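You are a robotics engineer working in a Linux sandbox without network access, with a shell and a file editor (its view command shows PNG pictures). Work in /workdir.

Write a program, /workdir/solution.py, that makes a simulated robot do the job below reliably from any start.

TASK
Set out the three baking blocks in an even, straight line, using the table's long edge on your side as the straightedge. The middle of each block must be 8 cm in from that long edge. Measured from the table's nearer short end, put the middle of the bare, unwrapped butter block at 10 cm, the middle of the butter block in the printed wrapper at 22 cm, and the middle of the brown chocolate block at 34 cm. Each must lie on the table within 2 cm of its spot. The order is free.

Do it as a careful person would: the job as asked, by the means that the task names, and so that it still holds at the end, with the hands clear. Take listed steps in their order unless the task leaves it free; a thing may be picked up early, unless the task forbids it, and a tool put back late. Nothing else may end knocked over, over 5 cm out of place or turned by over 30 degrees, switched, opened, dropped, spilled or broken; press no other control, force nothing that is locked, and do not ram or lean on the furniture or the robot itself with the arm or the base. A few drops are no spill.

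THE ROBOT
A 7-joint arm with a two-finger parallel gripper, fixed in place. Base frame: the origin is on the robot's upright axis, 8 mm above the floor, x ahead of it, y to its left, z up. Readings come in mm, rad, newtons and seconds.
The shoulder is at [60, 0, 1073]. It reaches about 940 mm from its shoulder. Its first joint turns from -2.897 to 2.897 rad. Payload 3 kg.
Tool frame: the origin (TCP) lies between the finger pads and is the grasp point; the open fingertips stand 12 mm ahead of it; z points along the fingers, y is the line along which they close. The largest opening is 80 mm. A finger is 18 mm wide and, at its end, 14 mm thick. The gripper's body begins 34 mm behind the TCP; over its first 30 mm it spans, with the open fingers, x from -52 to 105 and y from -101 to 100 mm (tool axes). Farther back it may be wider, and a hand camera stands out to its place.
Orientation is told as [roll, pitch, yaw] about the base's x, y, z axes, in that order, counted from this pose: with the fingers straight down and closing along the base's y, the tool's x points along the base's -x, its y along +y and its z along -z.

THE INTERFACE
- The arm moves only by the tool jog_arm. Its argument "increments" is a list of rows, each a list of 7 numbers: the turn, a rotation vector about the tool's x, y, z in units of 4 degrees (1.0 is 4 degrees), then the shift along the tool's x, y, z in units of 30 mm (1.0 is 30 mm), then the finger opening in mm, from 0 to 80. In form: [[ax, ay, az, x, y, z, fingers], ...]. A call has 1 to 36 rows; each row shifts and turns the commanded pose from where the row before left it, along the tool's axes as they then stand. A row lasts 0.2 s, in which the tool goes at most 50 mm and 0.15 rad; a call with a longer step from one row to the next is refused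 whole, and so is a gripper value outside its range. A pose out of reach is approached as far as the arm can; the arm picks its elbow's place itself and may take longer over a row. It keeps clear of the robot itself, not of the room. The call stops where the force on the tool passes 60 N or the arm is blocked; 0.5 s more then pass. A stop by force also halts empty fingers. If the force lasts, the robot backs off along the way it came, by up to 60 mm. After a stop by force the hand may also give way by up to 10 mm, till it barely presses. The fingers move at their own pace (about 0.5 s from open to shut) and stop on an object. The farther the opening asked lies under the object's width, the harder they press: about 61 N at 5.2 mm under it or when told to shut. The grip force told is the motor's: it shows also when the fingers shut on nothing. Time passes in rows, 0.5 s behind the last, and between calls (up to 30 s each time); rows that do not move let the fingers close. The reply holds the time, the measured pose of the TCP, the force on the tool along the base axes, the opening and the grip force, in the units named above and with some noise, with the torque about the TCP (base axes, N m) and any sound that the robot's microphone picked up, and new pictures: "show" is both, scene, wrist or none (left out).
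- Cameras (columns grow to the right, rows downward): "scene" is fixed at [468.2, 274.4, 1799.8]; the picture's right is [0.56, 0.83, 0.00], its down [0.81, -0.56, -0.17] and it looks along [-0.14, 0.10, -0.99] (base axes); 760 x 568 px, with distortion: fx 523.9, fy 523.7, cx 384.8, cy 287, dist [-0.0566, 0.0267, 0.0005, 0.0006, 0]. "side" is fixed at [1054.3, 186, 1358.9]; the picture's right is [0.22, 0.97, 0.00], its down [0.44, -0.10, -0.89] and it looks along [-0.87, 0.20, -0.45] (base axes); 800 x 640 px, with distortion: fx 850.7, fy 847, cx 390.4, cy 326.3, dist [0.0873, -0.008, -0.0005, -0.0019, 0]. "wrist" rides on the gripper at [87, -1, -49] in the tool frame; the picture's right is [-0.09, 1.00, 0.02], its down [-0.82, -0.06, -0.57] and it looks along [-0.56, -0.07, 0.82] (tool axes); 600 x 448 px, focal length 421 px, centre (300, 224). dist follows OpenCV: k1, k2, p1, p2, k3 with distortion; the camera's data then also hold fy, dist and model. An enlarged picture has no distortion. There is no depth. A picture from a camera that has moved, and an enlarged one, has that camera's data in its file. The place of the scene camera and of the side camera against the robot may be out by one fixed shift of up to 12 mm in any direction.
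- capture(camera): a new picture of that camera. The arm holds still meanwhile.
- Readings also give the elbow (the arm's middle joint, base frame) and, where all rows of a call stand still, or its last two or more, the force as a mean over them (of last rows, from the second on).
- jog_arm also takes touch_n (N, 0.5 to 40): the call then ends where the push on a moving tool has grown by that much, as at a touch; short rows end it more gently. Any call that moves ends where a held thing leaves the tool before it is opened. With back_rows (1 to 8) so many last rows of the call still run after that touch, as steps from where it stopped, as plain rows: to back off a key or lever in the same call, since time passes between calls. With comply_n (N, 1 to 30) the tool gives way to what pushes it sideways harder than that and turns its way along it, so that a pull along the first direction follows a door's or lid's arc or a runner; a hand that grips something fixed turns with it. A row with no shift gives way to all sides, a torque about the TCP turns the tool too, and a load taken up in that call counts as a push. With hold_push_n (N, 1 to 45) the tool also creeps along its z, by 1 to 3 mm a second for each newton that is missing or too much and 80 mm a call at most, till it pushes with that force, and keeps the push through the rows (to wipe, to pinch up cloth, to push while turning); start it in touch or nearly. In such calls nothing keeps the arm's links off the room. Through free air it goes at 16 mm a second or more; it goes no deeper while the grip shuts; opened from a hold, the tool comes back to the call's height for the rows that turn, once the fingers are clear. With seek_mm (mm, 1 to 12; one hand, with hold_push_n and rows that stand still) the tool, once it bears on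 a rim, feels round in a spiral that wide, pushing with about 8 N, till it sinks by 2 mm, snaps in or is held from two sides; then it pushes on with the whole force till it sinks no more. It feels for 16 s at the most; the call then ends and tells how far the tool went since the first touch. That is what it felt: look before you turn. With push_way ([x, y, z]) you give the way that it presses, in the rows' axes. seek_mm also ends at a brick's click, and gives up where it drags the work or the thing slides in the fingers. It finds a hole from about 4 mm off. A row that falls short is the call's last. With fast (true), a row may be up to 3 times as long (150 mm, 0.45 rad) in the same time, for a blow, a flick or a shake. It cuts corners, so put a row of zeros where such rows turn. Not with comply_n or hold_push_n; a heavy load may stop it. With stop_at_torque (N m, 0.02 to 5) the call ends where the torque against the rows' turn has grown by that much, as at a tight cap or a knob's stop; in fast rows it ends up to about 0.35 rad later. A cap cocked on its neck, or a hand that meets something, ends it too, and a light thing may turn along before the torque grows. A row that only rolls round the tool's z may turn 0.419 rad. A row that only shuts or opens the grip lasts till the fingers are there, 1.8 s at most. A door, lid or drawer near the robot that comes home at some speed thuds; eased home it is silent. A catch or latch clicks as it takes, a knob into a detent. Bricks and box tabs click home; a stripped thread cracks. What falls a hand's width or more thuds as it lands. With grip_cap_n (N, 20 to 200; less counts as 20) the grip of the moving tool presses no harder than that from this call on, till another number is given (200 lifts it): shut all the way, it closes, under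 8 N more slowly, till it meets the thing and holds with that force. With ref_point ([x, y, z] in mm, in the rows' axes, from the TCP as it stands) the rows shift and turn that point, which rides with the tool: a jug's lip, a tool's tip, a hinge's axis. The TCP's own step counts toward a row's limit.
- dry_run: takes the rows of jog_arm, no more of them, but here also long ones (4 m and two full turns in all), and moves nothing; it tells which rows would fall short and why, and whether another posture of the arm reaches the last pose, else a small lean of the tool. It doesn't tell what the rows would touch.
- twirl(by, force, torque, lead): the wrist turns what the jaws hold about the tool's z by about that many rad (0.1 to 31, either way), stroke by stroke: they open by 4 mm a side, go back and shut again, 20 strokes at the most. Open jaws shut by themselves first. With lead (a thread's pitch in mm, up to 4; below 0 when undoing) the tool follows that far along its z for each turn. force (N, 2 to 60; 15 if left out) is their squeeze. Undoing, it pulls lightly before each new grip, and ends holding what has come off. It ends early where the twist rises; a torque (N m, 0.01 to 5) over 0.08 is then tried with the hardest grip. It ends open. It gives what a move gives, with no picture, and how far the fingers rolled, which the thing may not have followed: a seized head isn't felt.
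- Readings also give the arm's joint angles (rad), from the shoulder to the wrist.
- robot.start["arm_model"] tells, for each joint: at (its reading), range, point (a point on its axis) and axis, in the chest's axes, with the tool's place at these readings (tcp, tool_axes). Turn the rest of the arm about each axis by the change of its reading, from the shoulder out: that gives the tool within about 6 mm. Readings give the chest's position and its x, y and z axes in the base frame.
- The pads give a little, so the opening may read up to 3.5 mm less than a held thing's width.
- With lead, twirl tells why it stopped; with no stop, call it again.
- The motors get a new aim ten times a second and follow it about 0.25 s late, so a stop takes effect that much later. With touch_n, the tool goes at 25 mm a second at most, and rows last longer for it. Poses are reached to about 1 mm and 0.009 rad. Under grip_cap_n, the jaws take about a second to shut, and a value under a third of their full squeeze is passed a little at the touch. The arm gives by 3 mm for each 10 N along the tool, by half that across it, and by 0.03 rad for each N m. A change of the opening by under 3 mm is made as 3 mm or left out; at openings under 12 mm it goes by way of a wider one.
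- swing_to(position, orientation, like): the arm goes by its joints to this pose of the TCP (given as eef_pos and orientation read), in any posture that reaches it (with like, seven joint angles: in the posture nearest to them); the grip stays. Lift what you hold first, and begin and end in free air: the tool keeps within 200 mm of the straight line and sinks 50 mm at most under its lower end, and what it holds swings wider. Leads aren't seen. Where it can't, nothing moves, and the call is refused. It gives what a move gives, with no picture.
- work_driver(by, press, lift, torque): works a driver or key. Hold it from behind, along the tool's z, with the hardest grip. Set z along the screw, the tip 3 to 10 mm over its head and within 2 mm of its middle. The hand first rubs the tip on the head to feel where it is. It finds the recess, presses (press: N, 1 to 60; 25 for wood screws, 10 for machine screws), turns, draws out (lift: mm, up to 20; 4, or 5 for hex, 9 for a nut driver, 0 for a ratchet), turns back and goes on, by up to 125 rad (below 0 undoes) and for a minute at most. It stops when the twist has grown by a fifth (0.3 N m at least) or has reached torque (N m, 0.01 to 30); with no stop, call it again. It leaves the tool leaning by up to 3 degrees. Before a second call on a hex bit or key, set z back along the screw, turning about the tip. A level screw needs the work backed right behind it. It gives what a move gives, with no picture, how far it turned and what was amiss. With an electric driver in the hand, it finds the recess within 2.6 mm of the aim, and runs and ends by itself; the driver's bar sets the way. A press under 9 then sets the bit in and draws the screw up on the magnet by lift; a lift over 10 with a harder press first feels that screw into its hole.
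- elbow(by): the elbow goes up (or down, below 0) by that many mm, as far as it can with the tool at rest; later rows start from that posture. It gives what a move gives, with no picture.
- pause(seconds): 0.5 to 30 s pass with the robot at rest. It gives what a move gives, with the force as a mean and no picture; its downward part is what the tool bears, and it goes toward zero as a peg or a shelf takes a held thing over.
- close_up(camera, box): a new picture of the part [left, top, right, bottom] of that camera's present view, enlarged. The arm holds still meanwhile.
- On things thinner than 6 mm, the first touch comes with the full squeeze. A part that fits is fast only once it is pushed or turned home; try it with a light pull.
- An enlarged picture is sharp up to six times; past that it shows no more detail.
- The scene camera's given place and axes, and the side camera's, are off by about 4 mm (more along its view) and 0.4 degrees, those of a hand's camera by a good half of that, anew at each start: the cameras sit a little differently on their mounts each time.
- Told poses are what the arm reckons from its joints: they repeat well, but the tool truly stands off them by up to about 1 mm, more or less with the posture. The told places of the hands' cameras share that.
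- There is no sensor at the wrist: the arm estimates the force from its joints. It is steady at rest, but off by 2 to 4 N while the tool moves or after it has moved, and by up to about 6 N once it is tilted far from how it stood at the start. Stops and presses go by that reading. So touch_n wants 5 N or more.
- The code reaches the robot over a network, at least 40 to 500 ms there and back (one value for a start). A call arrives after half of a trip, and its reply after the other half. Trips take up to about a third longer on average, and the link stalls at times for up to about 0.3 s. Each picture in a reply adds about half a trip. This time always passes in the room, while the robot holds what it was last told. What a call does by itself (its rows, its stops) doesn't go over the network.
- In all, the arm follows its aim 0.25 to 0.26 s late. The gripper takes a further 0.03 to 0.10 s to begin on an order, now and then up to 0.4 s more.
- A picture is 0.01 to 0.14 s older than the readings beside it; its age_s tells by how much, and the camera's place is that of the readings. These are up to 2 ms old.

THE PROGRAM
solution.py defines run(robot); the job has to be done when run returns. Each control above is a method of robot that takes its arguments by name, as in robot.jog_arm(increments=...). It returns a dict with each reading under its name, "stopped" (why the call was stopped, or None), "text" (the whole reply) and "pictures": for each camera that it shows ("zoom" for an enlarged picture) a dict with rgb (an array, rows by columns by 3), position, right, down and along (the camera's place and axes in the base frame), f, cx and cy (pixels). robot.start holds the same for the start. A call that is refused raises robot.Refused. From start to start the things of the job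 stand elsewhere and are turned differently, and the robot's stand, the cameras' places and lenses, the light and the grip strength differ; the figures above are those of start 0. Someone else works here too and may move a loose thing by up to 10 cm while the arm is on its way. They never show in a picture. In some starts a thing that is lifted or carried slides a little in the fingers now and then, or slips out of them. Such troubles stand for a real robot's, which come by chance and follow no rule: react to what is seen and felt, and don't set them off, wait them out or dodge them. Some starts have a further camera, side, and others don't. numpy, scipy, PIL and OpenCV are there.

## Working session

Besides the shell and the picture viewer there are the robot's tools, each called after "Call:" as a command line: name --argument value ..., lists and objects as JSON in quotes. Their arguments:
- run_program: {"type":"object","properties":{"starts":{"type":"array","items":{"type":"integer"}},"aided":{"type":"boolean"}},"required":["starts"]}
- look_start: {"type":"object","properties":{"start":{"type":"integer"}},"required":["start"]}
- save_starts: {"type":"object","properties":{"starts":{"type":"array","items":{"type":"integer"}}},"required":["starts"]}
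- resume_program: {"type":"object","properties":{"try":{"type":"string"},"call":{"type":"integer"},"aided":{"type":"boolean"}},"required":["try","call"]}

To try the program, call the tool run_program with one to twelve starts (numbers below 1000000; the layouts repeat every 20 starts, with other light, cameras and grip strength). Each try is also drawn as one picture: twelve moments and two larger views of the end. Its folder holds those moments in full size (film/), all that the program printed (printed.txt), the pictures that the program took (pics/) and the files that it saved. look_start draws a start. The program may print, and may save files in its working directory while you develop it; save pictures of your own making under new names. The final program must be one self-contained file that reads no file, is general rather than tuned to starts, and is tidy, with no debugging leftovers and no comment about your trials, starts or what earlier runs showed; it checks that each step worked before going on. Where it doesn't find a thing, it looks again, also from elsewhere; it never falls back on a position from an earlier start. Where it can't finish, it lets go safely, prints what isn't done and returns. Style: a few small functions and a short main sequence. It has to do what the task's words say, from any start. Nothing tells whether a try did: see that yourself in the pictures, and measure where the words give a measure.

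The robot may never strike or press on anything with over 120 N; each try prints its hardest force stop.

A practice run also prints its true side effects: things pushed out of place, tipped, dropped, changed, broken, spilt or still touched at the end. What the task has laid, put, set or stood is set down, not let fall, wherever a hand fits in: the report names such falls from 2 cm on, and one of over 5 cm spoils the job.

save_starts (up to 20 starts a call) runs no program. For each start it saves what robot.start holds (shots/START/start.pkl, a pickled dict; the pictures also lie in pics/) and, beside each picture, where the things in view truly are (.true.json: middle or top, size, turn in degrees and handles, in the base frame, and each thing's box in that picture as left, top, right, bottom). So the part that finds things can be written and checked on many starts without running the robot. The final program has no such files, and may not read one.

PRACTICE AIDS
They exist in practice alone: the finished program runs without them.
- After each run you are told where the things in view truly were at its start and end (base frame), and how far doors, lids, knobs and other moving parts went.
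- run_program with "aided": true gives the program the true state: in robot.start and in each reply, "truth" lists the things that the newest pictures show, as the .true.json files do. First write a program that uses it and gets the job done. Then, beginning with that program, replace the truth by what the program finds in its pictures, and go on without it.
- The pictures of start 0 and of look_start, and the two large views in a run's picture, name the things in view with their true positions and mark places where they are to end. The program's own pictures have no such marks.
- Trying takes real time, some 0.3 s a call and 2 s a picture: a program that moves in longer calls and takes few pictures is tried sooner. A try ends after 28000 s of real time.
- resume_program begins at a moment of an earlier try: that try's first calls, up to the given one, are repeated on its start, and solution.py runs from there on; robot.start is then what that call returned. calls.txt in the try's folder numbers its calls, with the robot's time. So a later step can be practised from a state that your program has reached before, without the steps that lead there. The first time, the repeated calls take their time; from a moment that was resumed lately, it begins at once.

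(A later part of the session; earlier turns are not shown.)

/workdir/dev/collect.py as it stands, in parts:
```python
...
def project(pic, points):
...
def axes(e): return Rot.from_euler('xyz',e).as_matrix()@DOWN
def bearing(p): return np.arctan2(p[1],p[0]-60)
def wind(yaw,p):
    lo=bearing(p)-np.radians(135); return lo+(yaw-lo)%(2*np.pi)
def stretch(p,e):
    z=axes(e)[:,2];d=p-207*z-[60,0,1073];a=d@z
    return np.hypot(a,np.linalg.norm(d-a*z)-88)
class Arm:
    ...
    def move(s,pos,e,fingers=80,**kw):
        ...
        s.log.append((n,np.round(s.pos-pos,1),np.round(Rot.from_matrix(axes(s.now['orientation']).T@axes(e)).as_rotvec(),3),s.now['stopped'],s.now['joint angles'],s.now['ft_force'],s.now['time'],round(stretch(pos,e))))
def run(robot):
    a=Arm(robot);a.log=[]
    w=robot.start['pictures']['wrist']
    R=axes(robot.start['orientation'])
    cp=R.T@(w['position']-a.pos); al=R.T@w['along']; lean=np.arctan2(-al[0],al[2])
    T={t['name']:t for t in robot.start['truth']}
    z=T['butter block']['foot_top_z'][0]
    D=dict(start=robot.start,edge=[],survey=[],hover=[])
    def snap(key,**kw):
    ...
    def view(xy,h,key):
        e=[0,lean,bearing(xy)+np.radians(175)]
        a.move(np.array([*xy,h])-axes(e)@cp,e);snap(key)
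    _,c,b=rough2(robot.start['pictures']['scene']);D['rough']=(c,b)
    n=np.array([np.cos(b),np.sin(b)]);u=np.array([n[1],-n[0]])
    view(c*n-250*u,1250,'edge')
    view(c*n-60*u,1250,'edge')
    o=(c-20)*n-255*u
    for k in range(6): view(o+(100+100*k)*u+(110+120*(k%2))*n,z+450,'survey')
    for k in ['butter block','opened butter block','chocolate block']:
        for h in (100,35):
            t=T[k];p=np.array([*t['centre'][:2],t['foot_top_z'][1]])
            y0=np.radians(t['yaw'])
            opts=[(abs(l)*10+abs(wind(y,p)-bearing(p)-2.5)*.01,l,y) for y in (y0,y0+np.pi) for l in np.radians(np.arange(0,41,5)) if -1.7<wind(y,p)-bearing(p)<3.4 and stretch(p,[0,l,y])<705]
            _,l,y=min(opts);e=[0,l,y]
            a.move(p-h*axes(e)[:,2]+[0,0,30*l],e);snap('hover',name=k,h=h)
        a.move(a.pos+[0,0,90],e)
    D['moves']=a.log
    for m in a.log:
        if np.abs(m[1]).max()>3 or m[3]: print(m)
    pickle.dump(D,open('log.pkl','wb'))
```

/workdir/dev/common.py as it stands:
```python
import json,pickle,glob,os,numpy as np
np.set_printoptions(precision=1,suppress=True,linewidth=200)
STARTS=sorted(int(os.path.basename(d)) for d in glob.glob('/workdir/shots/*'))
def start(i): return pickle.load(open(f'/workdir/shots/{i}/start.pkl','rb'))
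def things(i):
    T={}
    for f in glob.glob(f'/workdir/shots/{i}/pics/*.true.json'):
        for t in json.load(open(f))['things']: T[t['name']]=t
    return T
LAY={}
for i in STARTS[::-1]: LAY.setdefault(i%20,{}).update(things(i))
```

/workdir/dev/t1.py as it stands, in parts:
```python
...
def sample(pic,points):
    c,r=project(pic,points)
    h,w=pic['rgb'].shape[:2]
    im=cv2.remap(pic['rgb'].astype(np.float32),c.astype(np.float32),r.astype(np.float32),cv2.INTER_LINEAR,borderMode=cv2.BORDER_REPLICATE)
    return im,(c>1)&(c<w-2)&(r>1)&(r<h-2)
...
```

View /workdir/runs/009_start7/film.png

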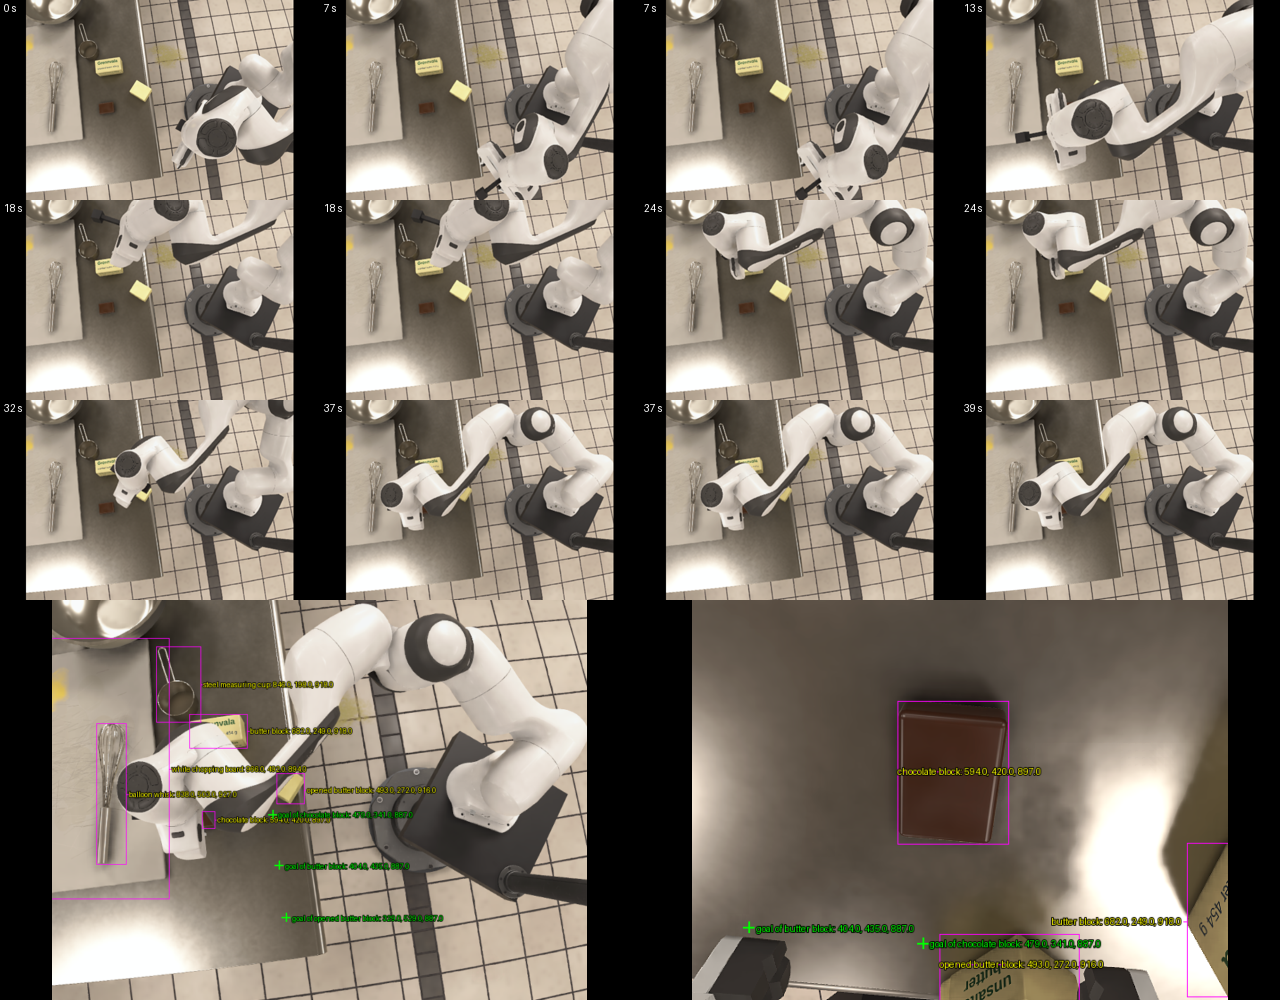

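```bash
cd /workdir; python3 - <<'E'
s=open('dev/collect.py').read()
s=s.replace('''def run(robot):''','''    def swing(s,pos,e):
        e=[e[0],e[1],wind(e[2],pos)];b=bearing(pos-207*axes(e)[:,2])
        try: s.now=s.robot.swing_to(position=list(map(float,pos)),orientation=list(map(float,e)),like=[float(b),.2,0,1.7,0,1.1,float(b-e[2])])
        except s.robot.Refused as x: print('refused',x)
        if not s.log: print(s.now['text'])
        s.log.append(('S',np.round(s.pos-pos,1),np.round(Rot.from_matrix(axes(s.now['orientation']).T@axes(e)).as_rotvec(),3),s.now['stopped'],s.now['joint angles'],s.now['ft_force'],s.now['time'],round(stretch(pos,e))))
def run(robot):''')
s=s.replace("a.move(np.array([*xy,h])-axes(e)@cp,e)","a.swing(np.array([*xy,h])-axes(e)@cp,e)")
s=s.replace("a.move(p-h*axes(e)[:,2]+[0,0,30*l],e)","(a.swing if h>50 else a.move)(p-h*axes(e)[:,2]+[0,0,30*l],e)").replace("(100,35)","(140,35)")
s=s.replace("        if not s.log: print(s.now['text'])\n","")
open('dev/collect.py','w').write(s);open('solution.py','w').write(s)
E
```

```text
(no output)
```

Call:
run_program --starts '[10,11,12,13,14,15,16,17,18,19]' --aided true

```text
start 10: the program ran to its end; ended at 43 s after 31 calls; force stops 0; side effects: none; picture: runs/010_start10/film.png
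truly, at the start (base frame, mm): opened butter block middle [567.0, -268.0, 912.0], turned 127.0 degrees; butter block middle [592.0, -405.0, 914.0], turned -180.0 degrees; chocolate block middle [763.0, 53.0, 893.0], turned -180.0 degrees; steel measuring cup middle [781.0, -365.0, 914.0], turned -71.0 degrees
truly, at the end (base frame, mm): opened butter block middle [567.0, -268.0, 912.0], turned 127.0 degrees; butter block middle [619.0, -482.0, 914.0], turned -177.0 degrees; chocolate block middle [763.0, 53.0, 893.0], turned -180.0 degrees; balloon whisk middle [978.0, -178.0, 923.0], turned -102.0 degrees; steel measuring cup middle [781.0, -365.0, 914.0], turned -71.0 degrees

start 11: the program ran to its end; ended at 36 s after 31 calls; force stops 0; side effects: none; picture: runs/010_start11/film.png
truly, at the start (base frame, mm): opened butter block middle [570.0, 275.0, 914.0], turned 123.0 degrees; butter block middle [681.0, 342.0, 916.0], turned -130.0 degrees; chocolate block middle [591.0, 591.0, 895.0], turned -130.0 degrees
truly, at the end (base frame, mm): opened butter block middle [570.0, 275.0, 914.0], turned 123.0 degrees; butter block middle [681.0, 342.0, 916.0], turned -130.0 degrees; chocolate block middle [591.0, 591.0, 895.0], turned -130.0 degrees; balloon whisk middle [771.0, 661.0, 925.0], turned -52.0 degrees; steel measuring cup middle [838.0, 387.0, 916.0], turned -34.0 degrees; white chopping board middle [898.0, 674.0, 892.0], turned -40.0 degrees

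start 12: the program ran to its end; ended at 45 s after 31 calls; force stops 0; side effects: none; picture: runs/010_start12/film.png
truly, at the start (base frame, mm): opened butter block middle [581.0, 206.0, 921.0], turned -5.0 degrees; front work table top [1049.0, 118.0, 892.0], turned -136.0 degrees; butter block middle [699.0, 100.0, 923.0], turned -136.0 degrees; chocolate block middle [470.0, 577.0, 902.0], turned -136.0 degrees
truly, at the end (base frame, mm): opened butter block middle [581.0, 206.0, 921.0], turned -5.0 degrees; front work table top [1049.0, 118.0, 892.0], turned -136.0 degrees; butter block middle [781.0, 49.0, 923.0], turned -137.0 degrees; chocolate block middle [470.0, 577.0, 902.0], turned -136.0 degrees; balloon whisk middle [787.0, 515.0, 932.0], turned -58.0 degrees; steel measuring cup middle [780.0, 277.0, 922.0], turned -31.0 degrees

start 13: the program ran to its end; ended at 37 s after 31 calls; force stops 0; side effects: none; picture: runs/010_start13/film.png
truly, at the start (base frame, mm): opened butter block middle [454.0, 480.0, 912.0], turned -27.0 degrees; butter block middle [606.0, 339.0, 914.0], turned -132.0 degrees; chocolate block middle [361.0, 665.0, 893.0], turned -132.0 degrees
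truly, at the end (base frame, mm): opened butter block middle [454.0, 480.0, 912.0], turned -27.0 degrees; butter block middle [606.0, 339.0, 914.0], turned -132.0 degrees; chocolate block middle [361.0, 665.0, 893.0], turned -132.0 degrees; balloon whisk middle [693.0, 637.0, 923.0], turned -54.0 degrees

start 14: the program ran to its end; ended at 38 s after 31 calls; force stops 0; side effects: none; picture: runs/010_start14/film.png
truly, at the start (base frame, mm): opened butter block middle [455.0, 296.0, 910.0], turned 99.0 degrees; front work table top [1038.0, 73.0, 881.0], turned -139.0 degrees; butter block middle [567.0, 187.0, 912.0], turned -139.0 degrees; chocolate block middle [473.0, 501.0, 891.0], turned -139.0 degrees
truly, at the end (base frame, mm): opened butter block middle [455.0, 296.0, 910.0], turned 99.0 degrees; front work table top [1038.0, 73.0, 881.0], turned -139.0 degrees; butter block middle [567.0, 187.0, 912.0], turned -139.0 degrees; chocolate block middle [473.0, 501.0, 891.0], turned -139.0 degrees; balloon whisk middle [795.0, 481.0, 921.0], turned -61.0 degrees; steel measuring cup middle [768.0, 179.0, 912.0], turned -95.0 degrees

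start 15: the program ran to its end; ended at 42 s after 31 calls; force stops 0; side effects: none; picture: runs/010_start15/film.png
truly, at the start (base frame, mm): opened butter block middle [563.0, 326.0, 918.0], turned -135.0 degrees; butter block middle [635.0, 229.0, 920.0], turned -138.0 degrees; chocolate block middle [493.0, 695.0, 899.0], turned -138.0 degrees
truly, at the end (base frame, mm): opened butter block middle [563.0, 326.0, 918.0], turned -135.0 degrees; butter block middle [635.0, 229.0, 920.0], turned -138.0 degrees; chocolate block middle [493.0, 695.0, 899.0], turned -138.0 degrees

start 16: the program ran to its end; ended at 40 s after 31 calls; force stops 0; side effects: none; picture: runs/010_start16/film.png
truly, at the start (base frame, mm): opened butter block middle [467.0, 340.0, 919.0], turned -47.0 degrees; butter block middle [634.0, 378.0, 921.0], turned -131.0 degrees; chocolate block middle [567.0, 557.0, 900.0], turned -131.0 degrees
truly, at the end (base frame, mm): opened butter block middle [467.0, 340.0, 919.0], turned -47.0 degrees; butter block middle [634.0, 378.0, 921.0], turned -131.0 degrees; chocolate block middle [567.0, 557.0, 900.0], turned -131.0 degrees; balloon whisk middle [751.0, 660.0, 930.0], turned -53.0 degrees; steel measuring cup middle [790.0, 343.0, 920.0], turned -54.0 degrees; white chopping board middle [879.0, 672.0, 896.0], turned -41.0 degrees

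start 17: the program ran to its end; ended at 41 s after 31 calls; force stops 0; side effects: none; picture: runs/010_start17/film.png
truly, at the start (base frame, mm): opened butter block middle [584.0, 457.0, 922.0], turned 17.0 degrees; front work table top [1067.0, 295.0, 893.0], turned -130.0 degrees; butter block middle [663.0, 259.0, 924.0], turned -130.0 degrees; chocolate block middle [513.0, 564.0, 903.0], turned -130.0 degrees
truly, at the end (base frame, mm): opened butter block middle [584.0, 457.0, 922.0], turned 17.0 degrees; front work table top [1067.0, 295.0, 893.0], turned -130.0 degrees; butter block middle [663.0, 259.0, 924.0], turned -130.0 degrees; chocolate block middle [513.0, 564.0, 903.0], turned -130.0 degrees; balloon whisk middle [766.0, 663.0, 933.0], turned -52.0 degrees; steel measuring cup middle [841.0, 373.0, 923.0], turned -21.0 degrees; white chopping board middle [893.0, 677.0, 899.0], turned -40.0 degrees

start 18: the program ran to its end; ended at 40 s after 31 calls; force stops 0; side effects: none; picture: runs/010_start18/film.png
truly, at the start (base frame, mm): opened butter block middle [579.0, 524.0, 918.0], turned -36.0 degrees; front work table top [1025.0, 335.0, 889.0], turned -129.0 degrees; butter block middle [537.0, 306.0, 920.0], turned -129.0 degrees; chocolate block middle [294.0, 777.0, 899.0], turned -129.0 degrees
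truly, at the end (base frame, mm): opened butter block middle [579.0, 524.0, 918.0], turned -36.0 degrees; front work table top [1025.0, 335.0, 889.0], turned -129.0 degrees; butter block middle [537.0, 306.0, 920.0], turned -129.0 degrees; chocolate block middle [294.0, 777.0, 899.0], turned -129.0 degrees

start 19: the program ran to its end; ended at 50 s after 31 calls; force stops 0; side effects: none; picture: runs/010_start19/film.png
truly, at the start (base frame, mm): opened butter block middle [485.0, 320.0, 912.0], turned 72.0 degrees; front work table top [1055.0, 269.0, 883.0], turned -130.0 degrees; butter block middle [662.0, 224.0, 914.0], turned -130.0 degrees; chocolate block middle [474.0, 701.0, 893.0], turned -130.0 degrees
truly, at the end (base frame, mm): opened butter block middle [485.0, 320.0, 912.0], turned 72.0 degrees; front work table top [1055.0, 269.0, 883.0], turned -130.0 degrees; butter block middle [662.0, 224.0, 914.0], turned -130.0 degrees; chocolate block middle [474.0, 701.0, 893.0], turned -130.0 degrees; balloon whisk middle [747.0, 632.0, 923.0], turned -52.0 degrees; steel measuring cup middle [764.0, 383.0, 913.0], turned -64.0 degrees; white chopping board middle [874.0, 648.0, 889.0], turned -40.0 degrees
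```

```bash
cd /workdir; cat >> dev/common.py <<'E'
def logs():
    for s in range(20):
        yield s,pickle.load(open(f'/workdir/runs/{"009" if s<10 else "010"}_start{s}/log.pkl','rb'))
E
python3 - <<'E'
import sys; sys.path.insert(0,'dev')
from common import *
import cv2
L=dict(logs())
for m in L[12]['moves']: print(m[0],m[1],[round(x,2) for x in m[4]],m[5],m[6],m[7])
print([round(max(abs(m[4][2]) for m in L[s]['moves']),2) for s in range(10,20)])
ims=[cv2.resize(L[s]['edge'][0]['rgb'],(300,224),interpolation=cv2.INTER_AREA) for s in range(20)]
cv2.imwrite('dev/a.png',np.vstack([np.hstack(ims[k:k+5]) for k in range(0,20,5)])[...,::-1])
ims=[cv2.resize(p['rgb'],(450,336),interpolation=cv2.INTER_AREA) for p in L[2]['survey']]
cv2.imwrite('dev/b.png',np.vstack([np.hstack(ims[k:k+3]) for k in range(0,6,3)])[...,::-1])
E
```

```text
S [ 0.3  0.3 -0.2] [1.52, -0.52, -0.14, 2.57, -0.25, 0.53, -2.86] [0.9, 0.0, 0.0] 5.8 361
S [-0.1 -0.3  0.4] [1.24, -0.81, -0.2, 2.75, -0.37, 0.65, -2.77] [-0.5, 0.1, -0.3] 8.0 302
S [-0.1  0.6 -0.1] [1.19, -0.44, -0.03, 2.27, -0.11, 0.74, -2.97] [1.2, 0.4, 0.2] 10.3 448
S [ 0.3  0.3 -0.5] [1.08, -0.16, -0.13, 2.0, -0.12, 0.73, -2.97] [0.6, 0.9, 0.1] 12.4 520
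S [ 0.  -0.4  0.4] [0.87, -0.56, -0.06, 2.36, -0.14, 0.76, -2.95] [0.8, 0.2, 0.4] 14.8 423
S [ 0.7 -0.6 -0. ] [0.81, -0.16, -0.16, 1.99, -0.13, 0.74, -2.97] [0.2, 0.4, -0.1] 17.0 520
S [-0.1 -0.1  0.2] [0.48, -0.44, -0.04, 2.27, -0.11, 0.74, -2.97] [0.5, 0.7, 0.9] 19.1 450
S [ 0.2 -0.3  0.1] [0.29, 0.02, 0.07, 1.79, -0.08, 0.75, -3.0] [-0.3, 1.1, -0.5] 21.4 569
S [ 0.3  0.5 -0.5] [0.21, 0.29, -0.06, 1.62, 0.02, 1.23, -0.62] [0.1, 0.4, -1.0] 26.2 604
3 [-1.  -0.7  0.6] [0.16, 0.37, -0.01, 1.78, 0.0, 0.99, -0.61] [-0.7, 0.5, -0.6] 28.1 572
2 [-0.2 -0.4  0.2] [0.15, 0.29, 0.0, 1.66, 0.0, 1.19, -0.61] [0.4, 0.0, -1.4] 29.9 597
S [0.  0.7 0.2] [0.25, 0.02, 0.13, 1.99, -0.0, 1.13, -2.67] [0.1, -0.5, -0.1] 33.7 523
3 [-0.4 -1.2  0.1] [0.36, 0.13, 0.01, 2.13, -0.0, 0.87, -2.68] [0.0, 0.3, 0.5] 35.6 487
2 [ 0.3  1.  -0.3] [0.35, 0.04, 0.02, 2.02, 0.0, 1.09, -2.68] [-0.3, 1.2, -0.5] 37.4 516
S [ 1.3 -0.1 -0.4] [0.92, 0.53, 0.04, 1.37, -0.02, 1.24, -2.95] [0.2, 0.3, -0.9] 40.2 647
3 [-1.  -0.2 -0.1] [0.91, 0.61, 0.06, 1.51, -0.04, 1.02, -2.94] [0.0, 0.2, -0.9] 43.0 625
3 [-0.2  0.3  0.3] [0.89, 0.53, 0.08, 1.41, -0.05, 1.21, -2.92] [0.1, 0.9, -1.1] 45.0 642
[0.58, 0.58, 0.2, 0.35, 0.13, 0.58, 0.47, 0.62, 0.44, 0.3]
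```

View /workdir/dev/a.png

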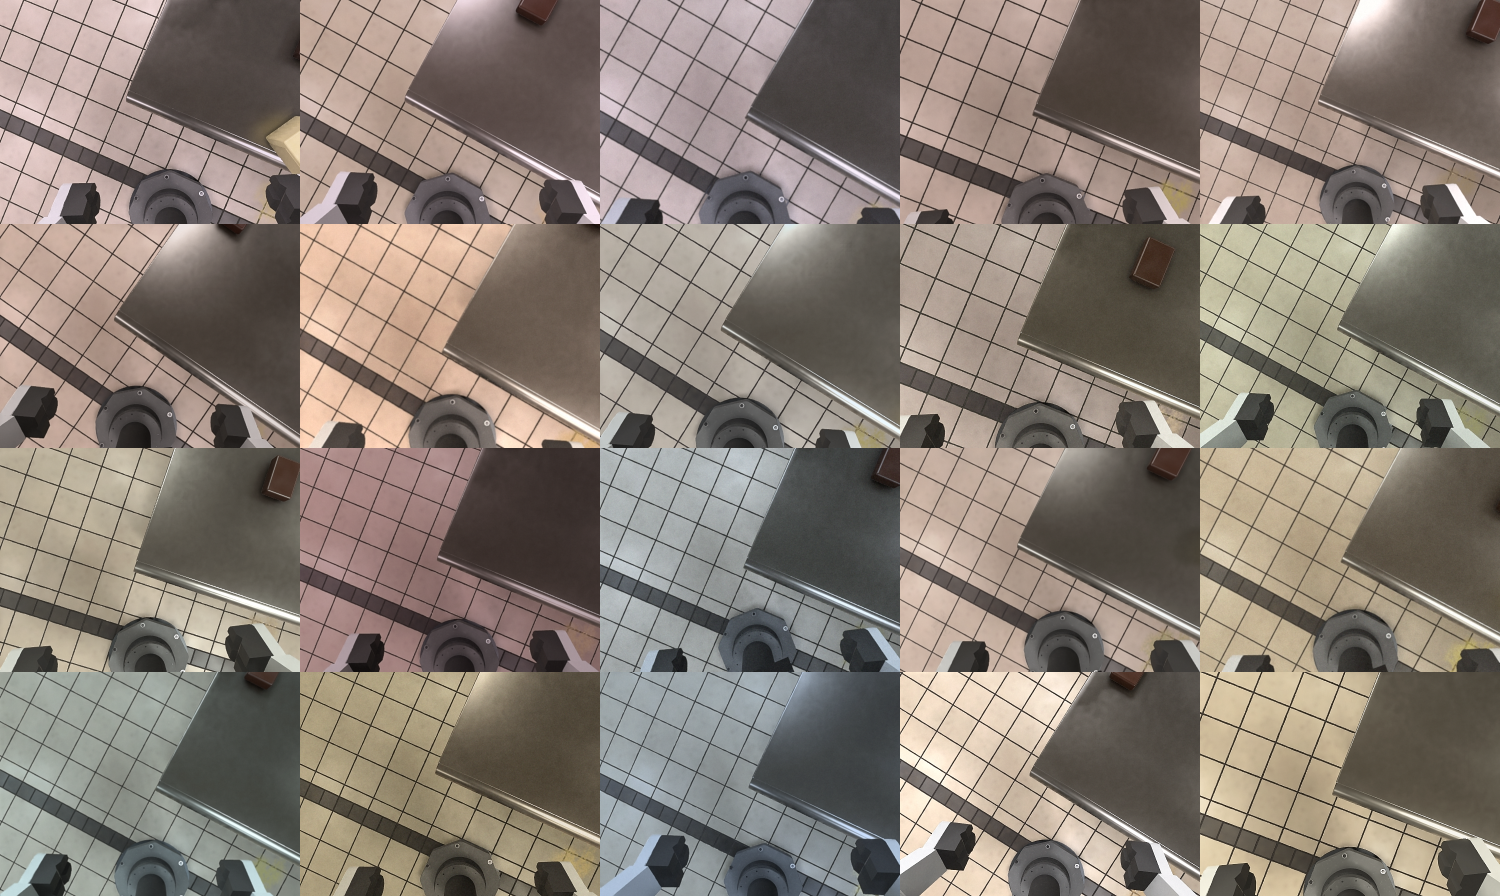

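View /workdir/dev/b.png

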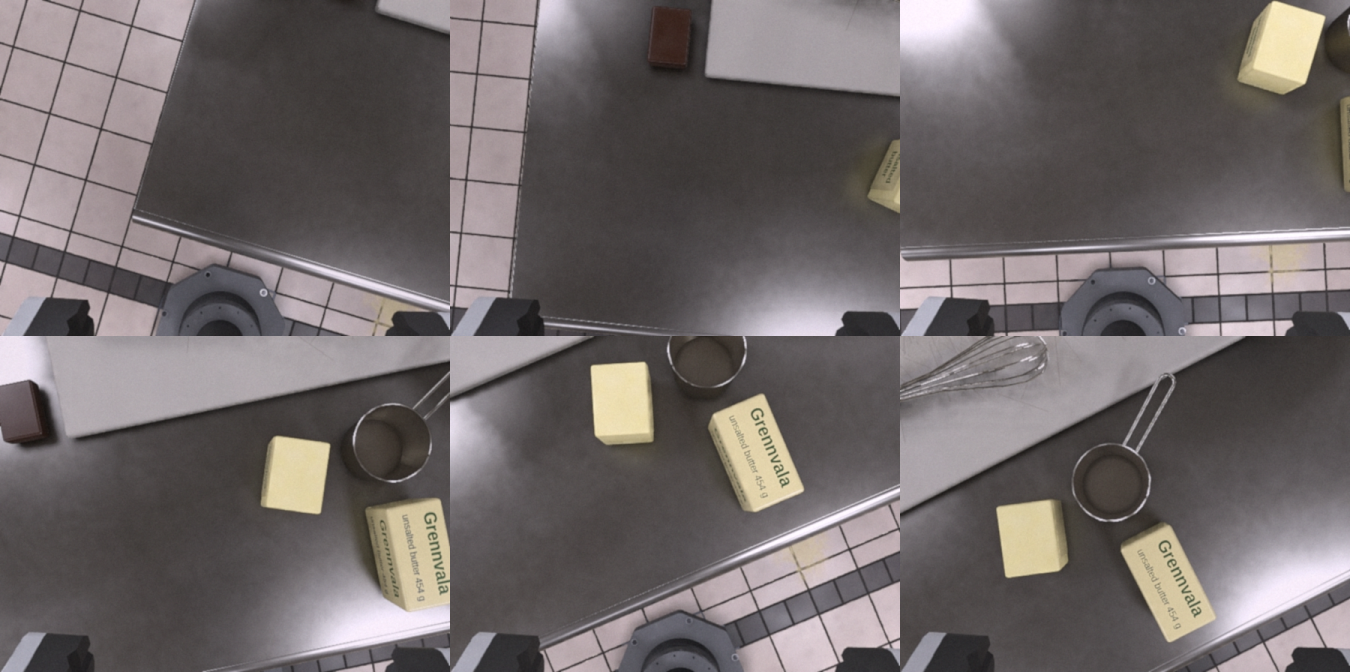

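```bash
cd /workdir; python3 - <<'E'
import sys; sys.path.insert(0,'dev')
from common import *
from t1 import sample
import cv2
L=dict(logs())
ims=[cv2.resize(L[s]['hover'][k]['rgb'],(210,157),interpolation=cv2.INTER_AREA) for k in (1,3,5) for s in range(0,14)]
cv2.imwrite('dev/a.png',np.vstack([np.hstack(ims[k:k+7]) for k in range(0,42,7)])[...,::-1])
np.set_printoptions(precision=2)
def col(c):
    l=np.log(c+10.); return np.array([l.mean(),l[0]-l[1],(l[0]+l[1])/2-l[2]])
def top(p,t):
    a=np.radians(t['yaw']);x,y=np.meshgrid(np.linspace(-.4,.4,20)*t['size'][0],np.linspace(-.4,.4,20)*t['size'][1])
    P=np.dstack([t['centre'][0]+x*np.cos(a)-y*np.sin(a),t['centre'][1]+x*np.sin(a)+y*np.cos(a),x*0+t['foot_top_z'][1]])
    im,ok=sample(p,P); return col(np.median(im[ok],0)) if ok.mean()>.9 else None
R={}
for s in range(20):
    ref=col(np.median(np.vstack([p['rgb'][50:300,100:500].reshape(-1,3) for p in L[s]['survey']]),0))
    for key in ('survey','hover'):
        for p in L[s][key]:
            for k,t in p['truth'].items():
                if 'block' in k and p.get('name',k)==k:
                    c=top(p,t)
                    if c is not None: R.setdefault((k,key,p.get('h')),[]).append(c-ref)
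for k,v in sorted(R.items(),key=str): print(k,len(v),*np.percentile(v,[0,10,50,90,100],axis=0).T)
E
```

```text
('butter block', 'hover', 100) 10 [0.55 0.62 0.74 0.91 0.99] [-0.06 -0.03  0.    0.01  0.02] [0.1  0.13 0.17 0.2  0.21]
('butter block', 'hover', 140) 10 [0.64 0.68 0.8  0.88 0.9 ] [-0.07 -0.02  0.    0.02  0.03] [0.15 0.16 0.18 0.21 0.23]
('butter block', 'hover', 35) 14 [0.42 0.56 0.59 0.83 0.87] [-0.03 -0.02  0.01  0.01  0.02] [0.11 0.14 0.18 0.21 0.21]
('butter block', 'survey', None) 65 [0.45 0.69 0.85 0.92 0.96] [-0.1  -0.04 -0.01  0.01  0.04] [0.06 0.12 0.17 0.19 0.2 ]
('chocolate block', 'hover', 100) 10 [-0.73 -0.66 -0.6  -0.49 -0.46] [0.21 0.22 0.29 0.31 0.31] [0.15 0.16 0.22 0.26 0.29]
('chocolate block', 'hover', 140) 10 [-0.64 -0.6  -0.54 -0.45 -0.4 ] [0.23 0.24 0.28 0.34 0.35] [0.19 0.2  0.23 0.34 0.35]
('chocolate block', 'hover', 35) 20 [-0.74 -0.66 -0.54 -0.4  -0.34] [0.16 0.18 0.24 0.3  0.33] [0.09 0.12 0.17 0.27 0.32]
('chocolate block', 'survey', None) 72 [-0.62 -0.5  -0.38  0.01  0.43] [-0.07  0.08  0.25  0.3   0.35] [-0.12  0.02  0.2   0.27  0.33]
('opened butter block', 'hover', 100) 10 [0.64 0.67 0.8  0.95 0.95] [-0.08 -0.07 -0.01  0.    0.01] [0.06 0.08 0.19 0.21 0.21]
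('opened butter block', 'hover', 140) 10 [0.63 0.77 0.89 0.94 0.97] [-0.05 -0.05 -0.01  0.02  0.04] [0.12 0.17 0.19 0.22 0.23]
('opened butter block', 'hover', 35) 20 [0.53 0.64 0.74 0.89 0.94] [-0.04 -0.03 -0.    0.    0.02] [0.08 0.11 0.2  0.24 0.26]
('opened butter block', 'survey', None) 84 [-0.4   0.75  0.89  0.98  1.01] [-0.14 -0.08 -0.03  0.01  0.04] [-0.08  0.04  0.15  0.21  0.22]
```

View /workdir/dev/a.png

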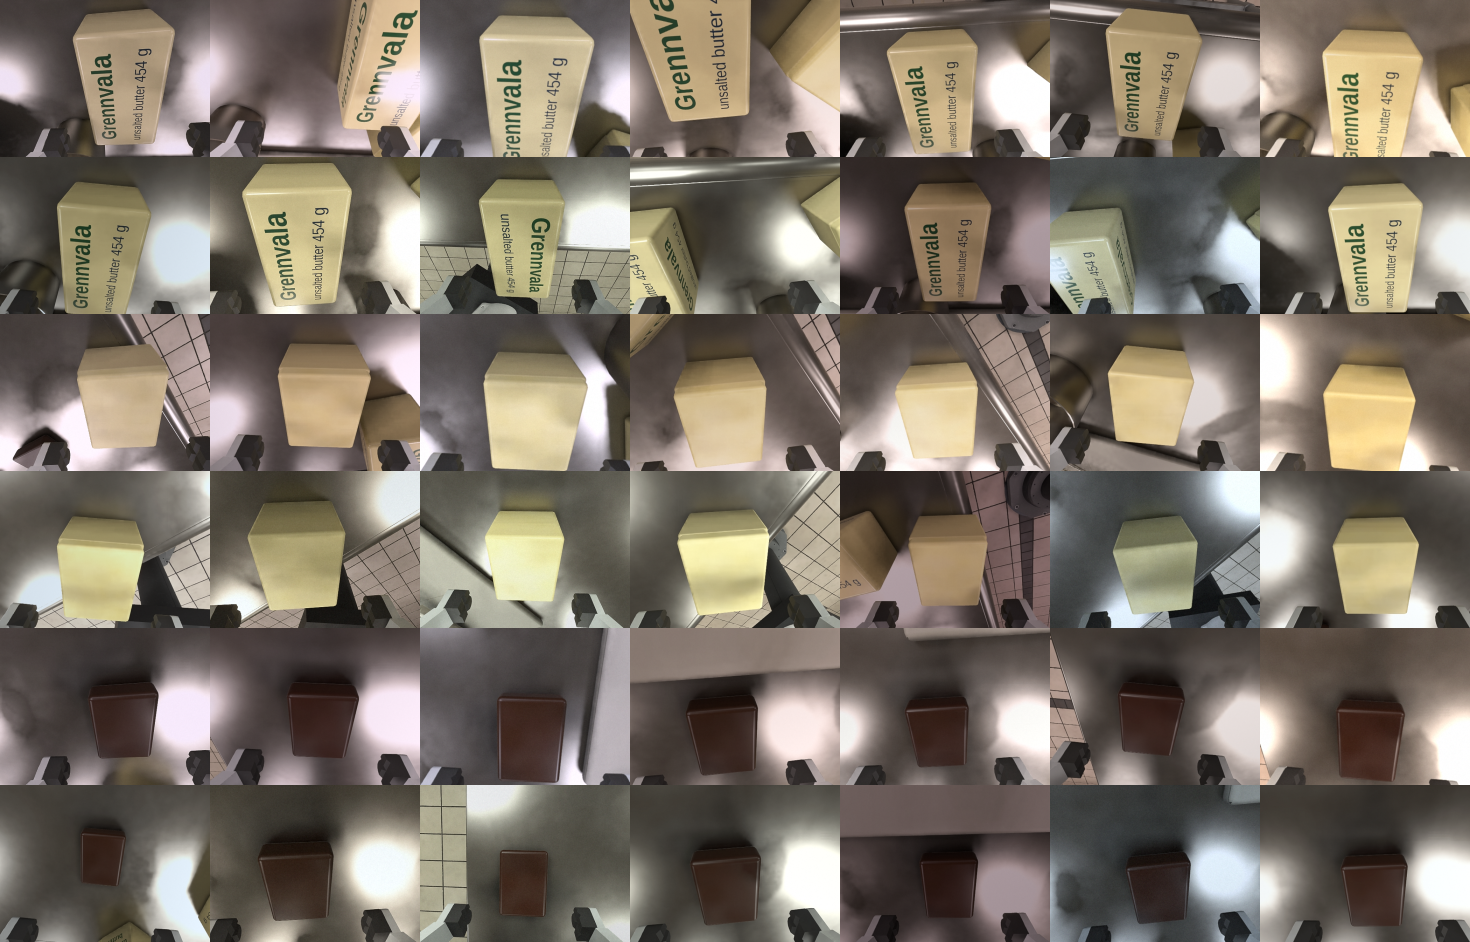

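```bash
cd /workdir; python3 - <<'E'
s=open('dev/collect.py').read()
s=s[:s.index('def run(robot)')]+'''
def run(robot):
    a=Arm(robot);a.log=[]
    sd=robot.start['pictures']['side']
    p=np.array([400.,330,1180]);d=p-sd['position'];b=np.arctan2(d[1],d[0]);el=np.arctan2(-d[2],np.hypot(*d[:2]))
    ims=[]
    for k,(yaw,op) in enumerate([(0,80),(0,60),(np.pi/2,80)]):
        R=Rot.from_euler('ZYZ',[b-np.pi,-el,yaw]);e=R.as_euler('xyz')
        a.swing(p,e);a.move(p,e,fingers=op);A=axes(a.now['orientation'])
        c,r=project(sd,a.pos-50*A[:,2])
        z=robot.close_up(camera='side',box=[int(c-190),int(max(r-130,0)),int(c+190),int(r+130)])['pictures']['zoom']
        x,h=np.meshgrid(np.arange(-125,125,.5),np.arange(-130,30,.5))
        im,_=sample(z,a.pos+x[...,None]*A[:,0 if yaw else 1]+h[...,None]*A[:,2]);im=im.astype(np.uint8)
        for i in range(-120,125,10):
            for j in range(-120,30,10): cv2.circle(im,(2*(i+125),2*(j+130)),1 if i%50 or j%50 else 3,(255,0,0) if i and j else (0,255,0),-1)
        ims.append(im)
    cv2.imwrite('hand.png',np.hstack(ims)[...,::-1])
    print(robot.dry_run(increments=[[0,0,0,0,0,1,80],[0,0,0,0,30,0,80]]))
'''
open('solution.py','w').write(s)
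E
```

```text
(no output)
```

Call:
run_program --starts '[0]' --aided true

```text
start 0: the program ran to its end; ended at 12 s after 10 calls; force stops 0; side effects: none; picture: runs/011_start0/film.png
truly, at the start (base frame, mm): opened butter block middle [384.0, 411.0, 911.0], turned 103.0 degrees; butter block middle [616.0, 286.0, 913.0], turned -137.0 degrees; chocolate block middle [481.0, 554.0, 892.0], turned -137.0 degrees
truly, at the end (base frame, mm): opened butter block middle [384.0, 411.0, 911.0], turned 103.0 degrees; butter block middle [616.0, 286.0, 913.0], turned -137.0 degrees; chocolate block middle [481.0, 554.0, 892.0], turned -137.0 degrees
{'stopped': None, 'text': "would fall short: row 2 (row 2: the arm would meet the robot's body; short by 30.0 mm and 0.0 rad; another posture of the arm reaches the last pose)", 'would fall short': "row 2 (row 2: the arm would meet the robot's body; short by 30.0 mm and 0.0 rad; another posture of the arm reaches the last pose)", 'truth': [{'name': 'opened butter block', 'centre': [384.0, 411.0, 911.0], 'size': [80.0, 62.0, 58.0], 'yaw': 103.0, 'tilt': 0, 'foot_top_z': [882.0, 940.0]}, {'name': 'butter block', 'centre': [616.0, 286.0, 913.0], 'size': [118.0, 62.0, 62.0], 'yaw': -137.0, 'tilt': 0, 'foot_top_z': [882.0, 944.0]}, {'name': 'chocolate block', 'centre': [481.0, 554.0, 892.0], 'size': [70.0, 50.0, 20.0], 'yaw': -137.0, 'tilt': 0, 'foot_top_z': [882.0, 902.0]}], 'pictures': {}}
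```

View /workdir/runs/011_start0/hand.png

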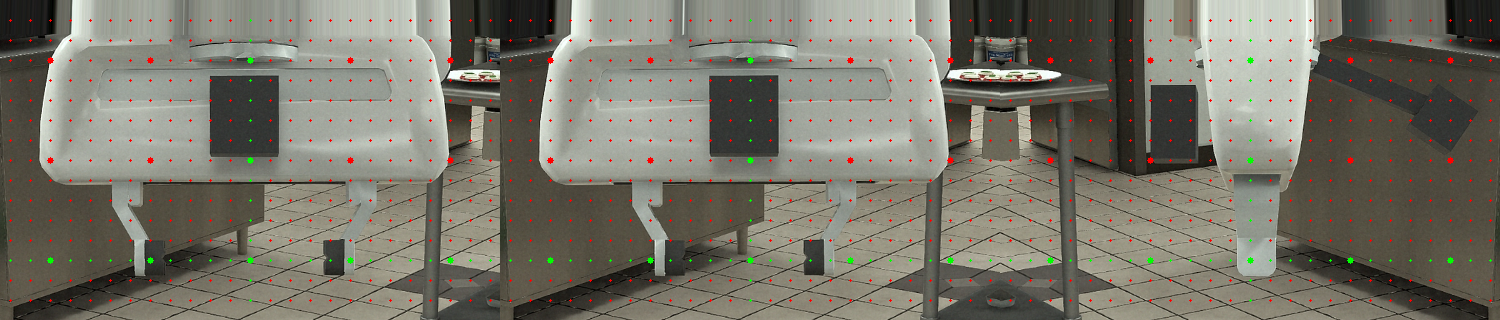

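```bash
cd /workdir; cat > dev/vis.py <<'E'
from dataclasses import dataclass, replace
import cv2
import numpy as np
from scipy import ndimage as ndi
from scipy.spatial.transform import Rotation

BARE, WRAPPED, CHOCOLATE = "bare butter", "wrapped butter", "chocolate"
SIZES = {WRAPPED: (118, 62, 62), BARE: (80, 62, 58), CHOCOLATE: (70, 50, 20)}

@dataclass
class Frame:
    origin: np.ndarray
    yaw: float
    size: tuple = (0, 0, 0)
    def at(self, x, y, z=0.0):
        c, s = np.cos(self.yaw), np.sin(self.yaw)
        return self.origin + np.stack(np.broadcast_arrays(c * x - s * y, s * x + c * y, z), -1)
    def local(self, points):
        return (points - self.origin) @ Rotation.from_euler("z", self.yaw).as_matrix()
    def grid(self, xs, ys, z=0.0):
        return self.at(*np.meshgrid(xs, ys), z)

def tool_axes(angles):
    return Rotation.from_euler("xyz", angles).as_matrix() * [-1, 1, -1]

def project(pic, points):
    ray = points - pic["position"]
    depth = np.maximum(ray @ pic["along"], 1.0)
    x, y = ray @ pic["right"] / depth, ray @ pic["down"] / depth
    k1, k2 = pic.get("dist", (0, 0))[:2]
    r2 = np.minimum(x * x + y * y, 1.5)
    lens = pic["f"] * (1 + r2 * (k1 + r2 * k2))
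    return np.stack([pic["cx"] + lens * x, pic["cy"] + lens * y], -1).astype(np.float32)

def prepared(pic, hidden=()):
    light = np.log(cv2.GaussianBlur(pic["rgb"].astype(np.float32), (0, 0), 0.8) + 15)
    clear = np.ones(light.shape[:2], np.uint8)
    for corners in hidden:
        cv2.fillConvexPoly(clear, cv2.convexHull(project(pic, corners).astype(np.int32)), 0)
    return dict(pic, colour=light @ np.float32([[1 / 3, 1, 0.5], [1 / 3, -1, 0.5], [1 / 3, 0, -1]]), clear=clear)

def sample(pic, points):
    pixels = project(pic, points)
    return (cv2.remap(pic["colour"], pixels, None, cv2.INTER_LINEAR, borderMode=cv2.BORDER_REPLICATE),
            cv2.remap(pic["clear"], pixels, None, cv2.INTER_NEAREST) > 0)

def border_in_strip(pic, line, x, reach):
    ys = np.arange(-reach - 40.0, reach + 40)
    colour, seen = sample(pic, line.grid(np.arange(x - 30.0, x + 30), ys))
    grey = colour[..., 0]
    pattern = np.log(np.abs(ndi.gaussian_filter(grey, 1.2, order=(0, 1))).max(1).clip(0.01, 0.08))
    drop = np.convolve(pattern, np.repeat([-1, 0, 1], [30, 1, 30]) / 30, "same")
    drop *= ndi.binary_erosion(seen.all(1), iterations=30)
    near = np.abs(ys - ys[drop.argmax()]) <= 5
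    darkening = -np.gradient(grey.mean(1))
    return ys[near][darkening[near].argmax()] if drop.max() > 0.7 else np.nan

def fit_border(pics, line, xs, reach):
    x, y = np.array([(x, border_in_strip(pic, line, x, reach)) for pic in pics for x in xs]).T
    level = y - np.linspace(-0.08, 0.08, 33)[:, None] * x
    agree = (np.abs(level[:, None] - level[..., None]) < 2.5).reshape(-1, len(x))
    good = agree[agree.sum(1).argmax()]
    fit_border.stat=(good.sum(),np.isfinite(y).sum())
    if good.sum() < 5:
        return None
    slope, offset = np.polyfit(x[good], y[good], 1)
    return Frame(line.at(x[good].mean(), y[good].mean()), line.yaw + np.arctan(slope))

def likeness(name, colour):
    light, red, yellow = np.moveaxis(colour, -1, 0)
    if name == CHOCOLATE:
        return np.clip((red - 0.05) / 0.12, 0, 1) * (light < 0.3)
    return np.clip((yellow - 0.02) / 0.07, 0, 1) * np.clip((light - 0.15) / 0.3, 0, 1)

def slope(colour, sigma, axes=(0,1)):
    return np.sqrt((ndi.gaussian_gradient_magnitude(colour * [1, 1.5, 2], sigma, axes=axes) ** 2).sum(-1))

def search_block(name, pics, steel, area, xs, ys, others=()):
    length, width, height = SIZES[name]
    points = area.grid(xs, ys, height)
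    colours, seen = map(np.array, zip(*(sample(pic, points) for pic in pics)))
    weight = seen / np.maximum(seen.sum(0), 1)
    tint = (weight * likeness(name, colours - steel)).sum(0)
    edges = (weight * np.minimum(slope(colours, 0.8, (1,2)) / 0.12, 1)).sum(0)
    for other in others:
        tint[(np.abs(other.local(points))[..., :2] < np.divide(other.size[:2], 2) + 3).all(-1)] = -1
    best = (-1, None)
    for turn in np.radians(np.arange(0, 180, 5)):
        x, y, _ = np.moveaxis(Frame(np.zeros(3), -turn).grid(*[np.arange(-80, 81, 2)] * 2), -1, 0)
        out = np.maximum(np.abs(x) - length / 2, np.abs(y) - width / 2)
        face, rim, around = (m / m.sum() for m in (out < -2, np.abs(out) < 2, np.abs(out - 6) < 3))
        score = cv2.filter2D(tint, -1, face - around / 2).clip(0) * cv2.filter2D(edges, -1, rim)
        if score.max() > best[0]:
            best = score.max(), Frame(points.reshape(-1, 3)[score.argmax()], area.yaw + turn, SIZES[name])
    return best

def side_offset(pics, block, quarter, half):
    side = Frame(block.origin, block.yaw + quarter * np.pi / 2)
    out, along = np.roll(block.size[:2], quarter) / 2
    steps = np.arange(-8, 8.1, 0.5)
    strength = np.zeros(len(steps))
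    for pic in pics:
        colour, seen = sample(pic, side.grid(out + steps, half * along * np.linspace(0.1, 0.85, 20)))
        if seen.all():
            change = slope(colour.mean(0), 2, (0,))
            strength += change / (change.max() + 0.02)
    return steps[(strength * np.exp(-(steps / 10) ** 2) - 1e-6 * steps ** 2).argmax()]

def refine_block(pics, block):
    for _ in range(3):
        off = np.array([[side_offset(pics, block, q, h) for h in (-1, 1)] for q in range(4)])
        mean = off.mean(1)
        lever = np.tile(block.size[1::-1], 2) * 0.475
        turn = (off[:, 0] - off[:, 1]) @ lever / (lever @ lever)
        size = np.add(block.size, [*(mean[:2] + mean[2:]), 0])
        block = Frame(block.at(*(mean[:2] - mean[2:]) / 2), block.yaw + turn, size)
    return block
E
cat > dev/t3.py <<'E'
import sys,time; sys.path.insert(0,'dev')
from common import *
from vis import *
import itertools
NM={'butter block':WRAPPED,'opened butter block':BARE,'chocolate block':CHOCOLATE}
def prep(p):
    A=tool_axes(p['euler'])
    return prepared(p,[p['tcp']+np.array(list(itertools.product((-14,14),(s*35,s*72),(-34,17))))@A.T for s in (1,-1)])
def table(D):
    c,b=D['rough'];line=Frame(np.array([c*np.cos(b),c*np.sin(b),900.]),b-np.pi/2)
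    P=[prep(p) for p in D['edge']]
    e=fit_border(P,line,np.arange(-240,200,20),60);st=[fit_border.stat]
    across=Frame(e.at(e.local(P[0]['position'])[0],0),e.yaw-np.pi/2)
    ends=[]
    for p in P: ends.append(fit_border([p],across,-np.arange(50,170,12),200));st.append(fit_border.stat)
    cam=np.array([e.local(p['position']) for p in P]);x=np.array([e.local(f.origin)[0] for f in ends])
    k=(cam[:,0]-x)/cam[:,2]
    dz=(x[1]-x[0])/(k[0]-k[1])
    return Frame(e.at(x[0]+k[0]*dz,0,dz),e.yaw),st
if __name__=='__main__':
  for s,D in logs():
    T,st=table(D);t=LAY[s]['front work table']
    print(s,T.local(np.array(t['top']))-[905,377.5,0],round(np.degrees(T.yaw)-90-t['yaw'],1),np.array(st).ravel(),end=' ')
    P=[prep(p) for p in D['survey']]
    xs,ys=np.arange(-20,820,2.),np.arange(-20,480,2.)
    S=[sample(p,T.grid(np.arange(20,600,10),np.arange(40,240,10))) for p in P];steel=np.median(np.vstack([c[m] for c,m in S]),0)
    found=[];t0=time.time()
    for k,n in NM.items():
        sc,b=search_block(n,P,steel,T,xs,ys,found);b=refine_block(P,b);found.append(b)
        tr=P[-1]['truth'][k]
        print('|%.2f'%sc,b.origin[:2]-tr['centre'][:2],round((np.degrees(b.yaw)-tr['yaw']+90)%180-90),b.size[:2],end='')
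    print()
E
time python3 dev/t3.py
```

```text
0 [-4.5 -5.   3.5] -0.3 [18 26  8  9  8 10] |0.80 [ 4.6 -3.2] 0 [118.5  62. ]|0.73 [ 5.3 -2.8] -1 [80.8 62.5]|0.65 [ 5. -3.] 0 [69.  47.8]Traceback (most recent call last):
  File "/workdir/dev/t3.py", line 22, in <module>
    T,st=table(D);t=LAY[s]['front work table']
         ~~~~~^^^
  File "/workdir/dev/t3.py", line 16, in table
    cam=np.array([e.local(p['position']) for p in P]);x=np.array([e.local(f.origin)[0] for f in ends])
                                                                          ^^^^^^^^
AttributeError: 'NoneType' object has no attribute 'origin'

real	0m2.549s
user	0m2.497s
sys	0m0.194s
```

```bash
cd /workdir; cat > dev/t4.py <<'E'
import sys; sys.path.insert(0,'dev')
from t3 import *
for s,D in logs():
    c,b=D['rough'];line=Frame(np.array([c*np.cos(b),c*np.sin(b),900.]),b-np.pi/2)
    P=[prep(p) for p in D['edge']]
    e=fit_border(P,line,np.arange(-240,200,20),60)
    across=Frame(e.at(e.local(P[0]['position'])[0],0),e.yaw-np.pi/2)
    print(s,*fit_border.stat,*[' '.join('%.0f'%border_in_strip(p,across,x,200) for x in -np.arange(50,170,12))+' |' for p in P])
    if s==1:
        ims=[]
        for p in P:
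            c,m=sample(p,across.grid(np.arange(-220,50.),np.arange(-240,240.)));ims.append(np.exp(c[...,0])*(m*.6+.4))
        cv2.imwrite('dev/a.png',np.hstack(ims))
E
python3 dev/t4.py
```

```text
0 18 26 -69 -69 -69 -69 -67 -67 -67 -70 -47 nan | 209 -57 -57 -57 -57 -58 -58 -58 -58 209 |
1 26 26 -82 -82 -82 -82 -83 -80 -80 -83 -60 nan | nan nan nan nan nan nan nan nan nan nan |
2 23 24 -3 -3 -1 -1 -1 -1 -1 0 0 0 | 26 4 4 4 4 4 nan nan nan nan |
3 25 27 -8 -8 -7 -7 -7 -7 -7 -7 -7 nan | nan 12 12 12 1 1 0 0 nan nan |
4 28 30 -68 -68 -68 -66 -66 -66 -65 -65 -69 -69 | 65 -60 -60 -60 -60 -60 -60 -60 -61 -61 |
5 25 25 -66 -66 -66 -66 -66 -66 -66 -66 -66 -42 | 29 -33 -36 -43 -46 nan nan nan nan nan |
6 24 24 -15 -15 -15 -13 -13 -13 -13 -13 -12 -12 | -5 -5 -5 -5 -5 -5 -5 -5 -6 nan |
7 21 28 -47 -47 -47 -45 -44 -44 -44 -44 -48 nan | -13 -12 -19 -22 -21 -22 nan nan nan nan |
8 25 25 -24 -24 -22 -22 -22 -22 -21 -21 151 152 | nan nan nan nan nan nan 162 158 168 168 |
9 22 24 -39 -39 -39 -37 -36 -36 -36 -36 -36 -40 | nan -30 -30 -30 -30 -30 -31 -31 nan nan |
10 25 25 -3 -3 -3 -3 0 1 1 1 1 1 | 28 6 6 6 6 6 6 5 5 5 |
11 27 28 -36 -35 -34 -34 -34 -34 -34 -34 -34 -34 | -24 -24 -24 -24 -24 -24 -23 -22 -26 -26 |
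12 25 27 -6 -6 -4 -4 -4 -4 -3 -3 -3 -3 | 10 -2 -2 -2 -2 -2 -3 -3 -3 -4 |
13 26 27 -83 -83 -83 -83 -82 -82 -82 -81 -84 nan | -73 -73 -73 -73 -73 -73 -73 -73 -73 nan |
14 24 25 -20 -19 -19 -19 -18 -18 -18 -18 -18 -18 | 13 -14 -14 -14 -14 -14 -14 -15 205 205 |
15 23 25 6 6 6 6 7 7 7 7 7 7 | 35 12 12 12 13 13 13 14 14 17 |
16 24 30 -45 -45 -45 -45 -45 -45 -45 -45 -45 nan | nan -37 -37 -37 -37 -37 -37 -37 -37 nan |
17 19 26 -22 -22 -20 -20 -20 -20 -20 -20 -20 -20 | -21 -21 -21 -21 -21 -22 -22 -22 -22 -23 |
18 21 26 -52 -52 -52 -52 -52 -52 -52 -52 -53 -53 | 40 -44 -45 -45 -45 -45 -45 -45 147 138 |
19 19 24 -7 -7 -7 -7 -7 -6 -6 -6 -6 -6 | 12 12 16 12 11 16 10 10 10 nan |[ WARN:0@0.350] global loadsave.cpp:1063 imwrite_ Unsupported depth image for selected encoder is fallbacked to CV_8U.
```

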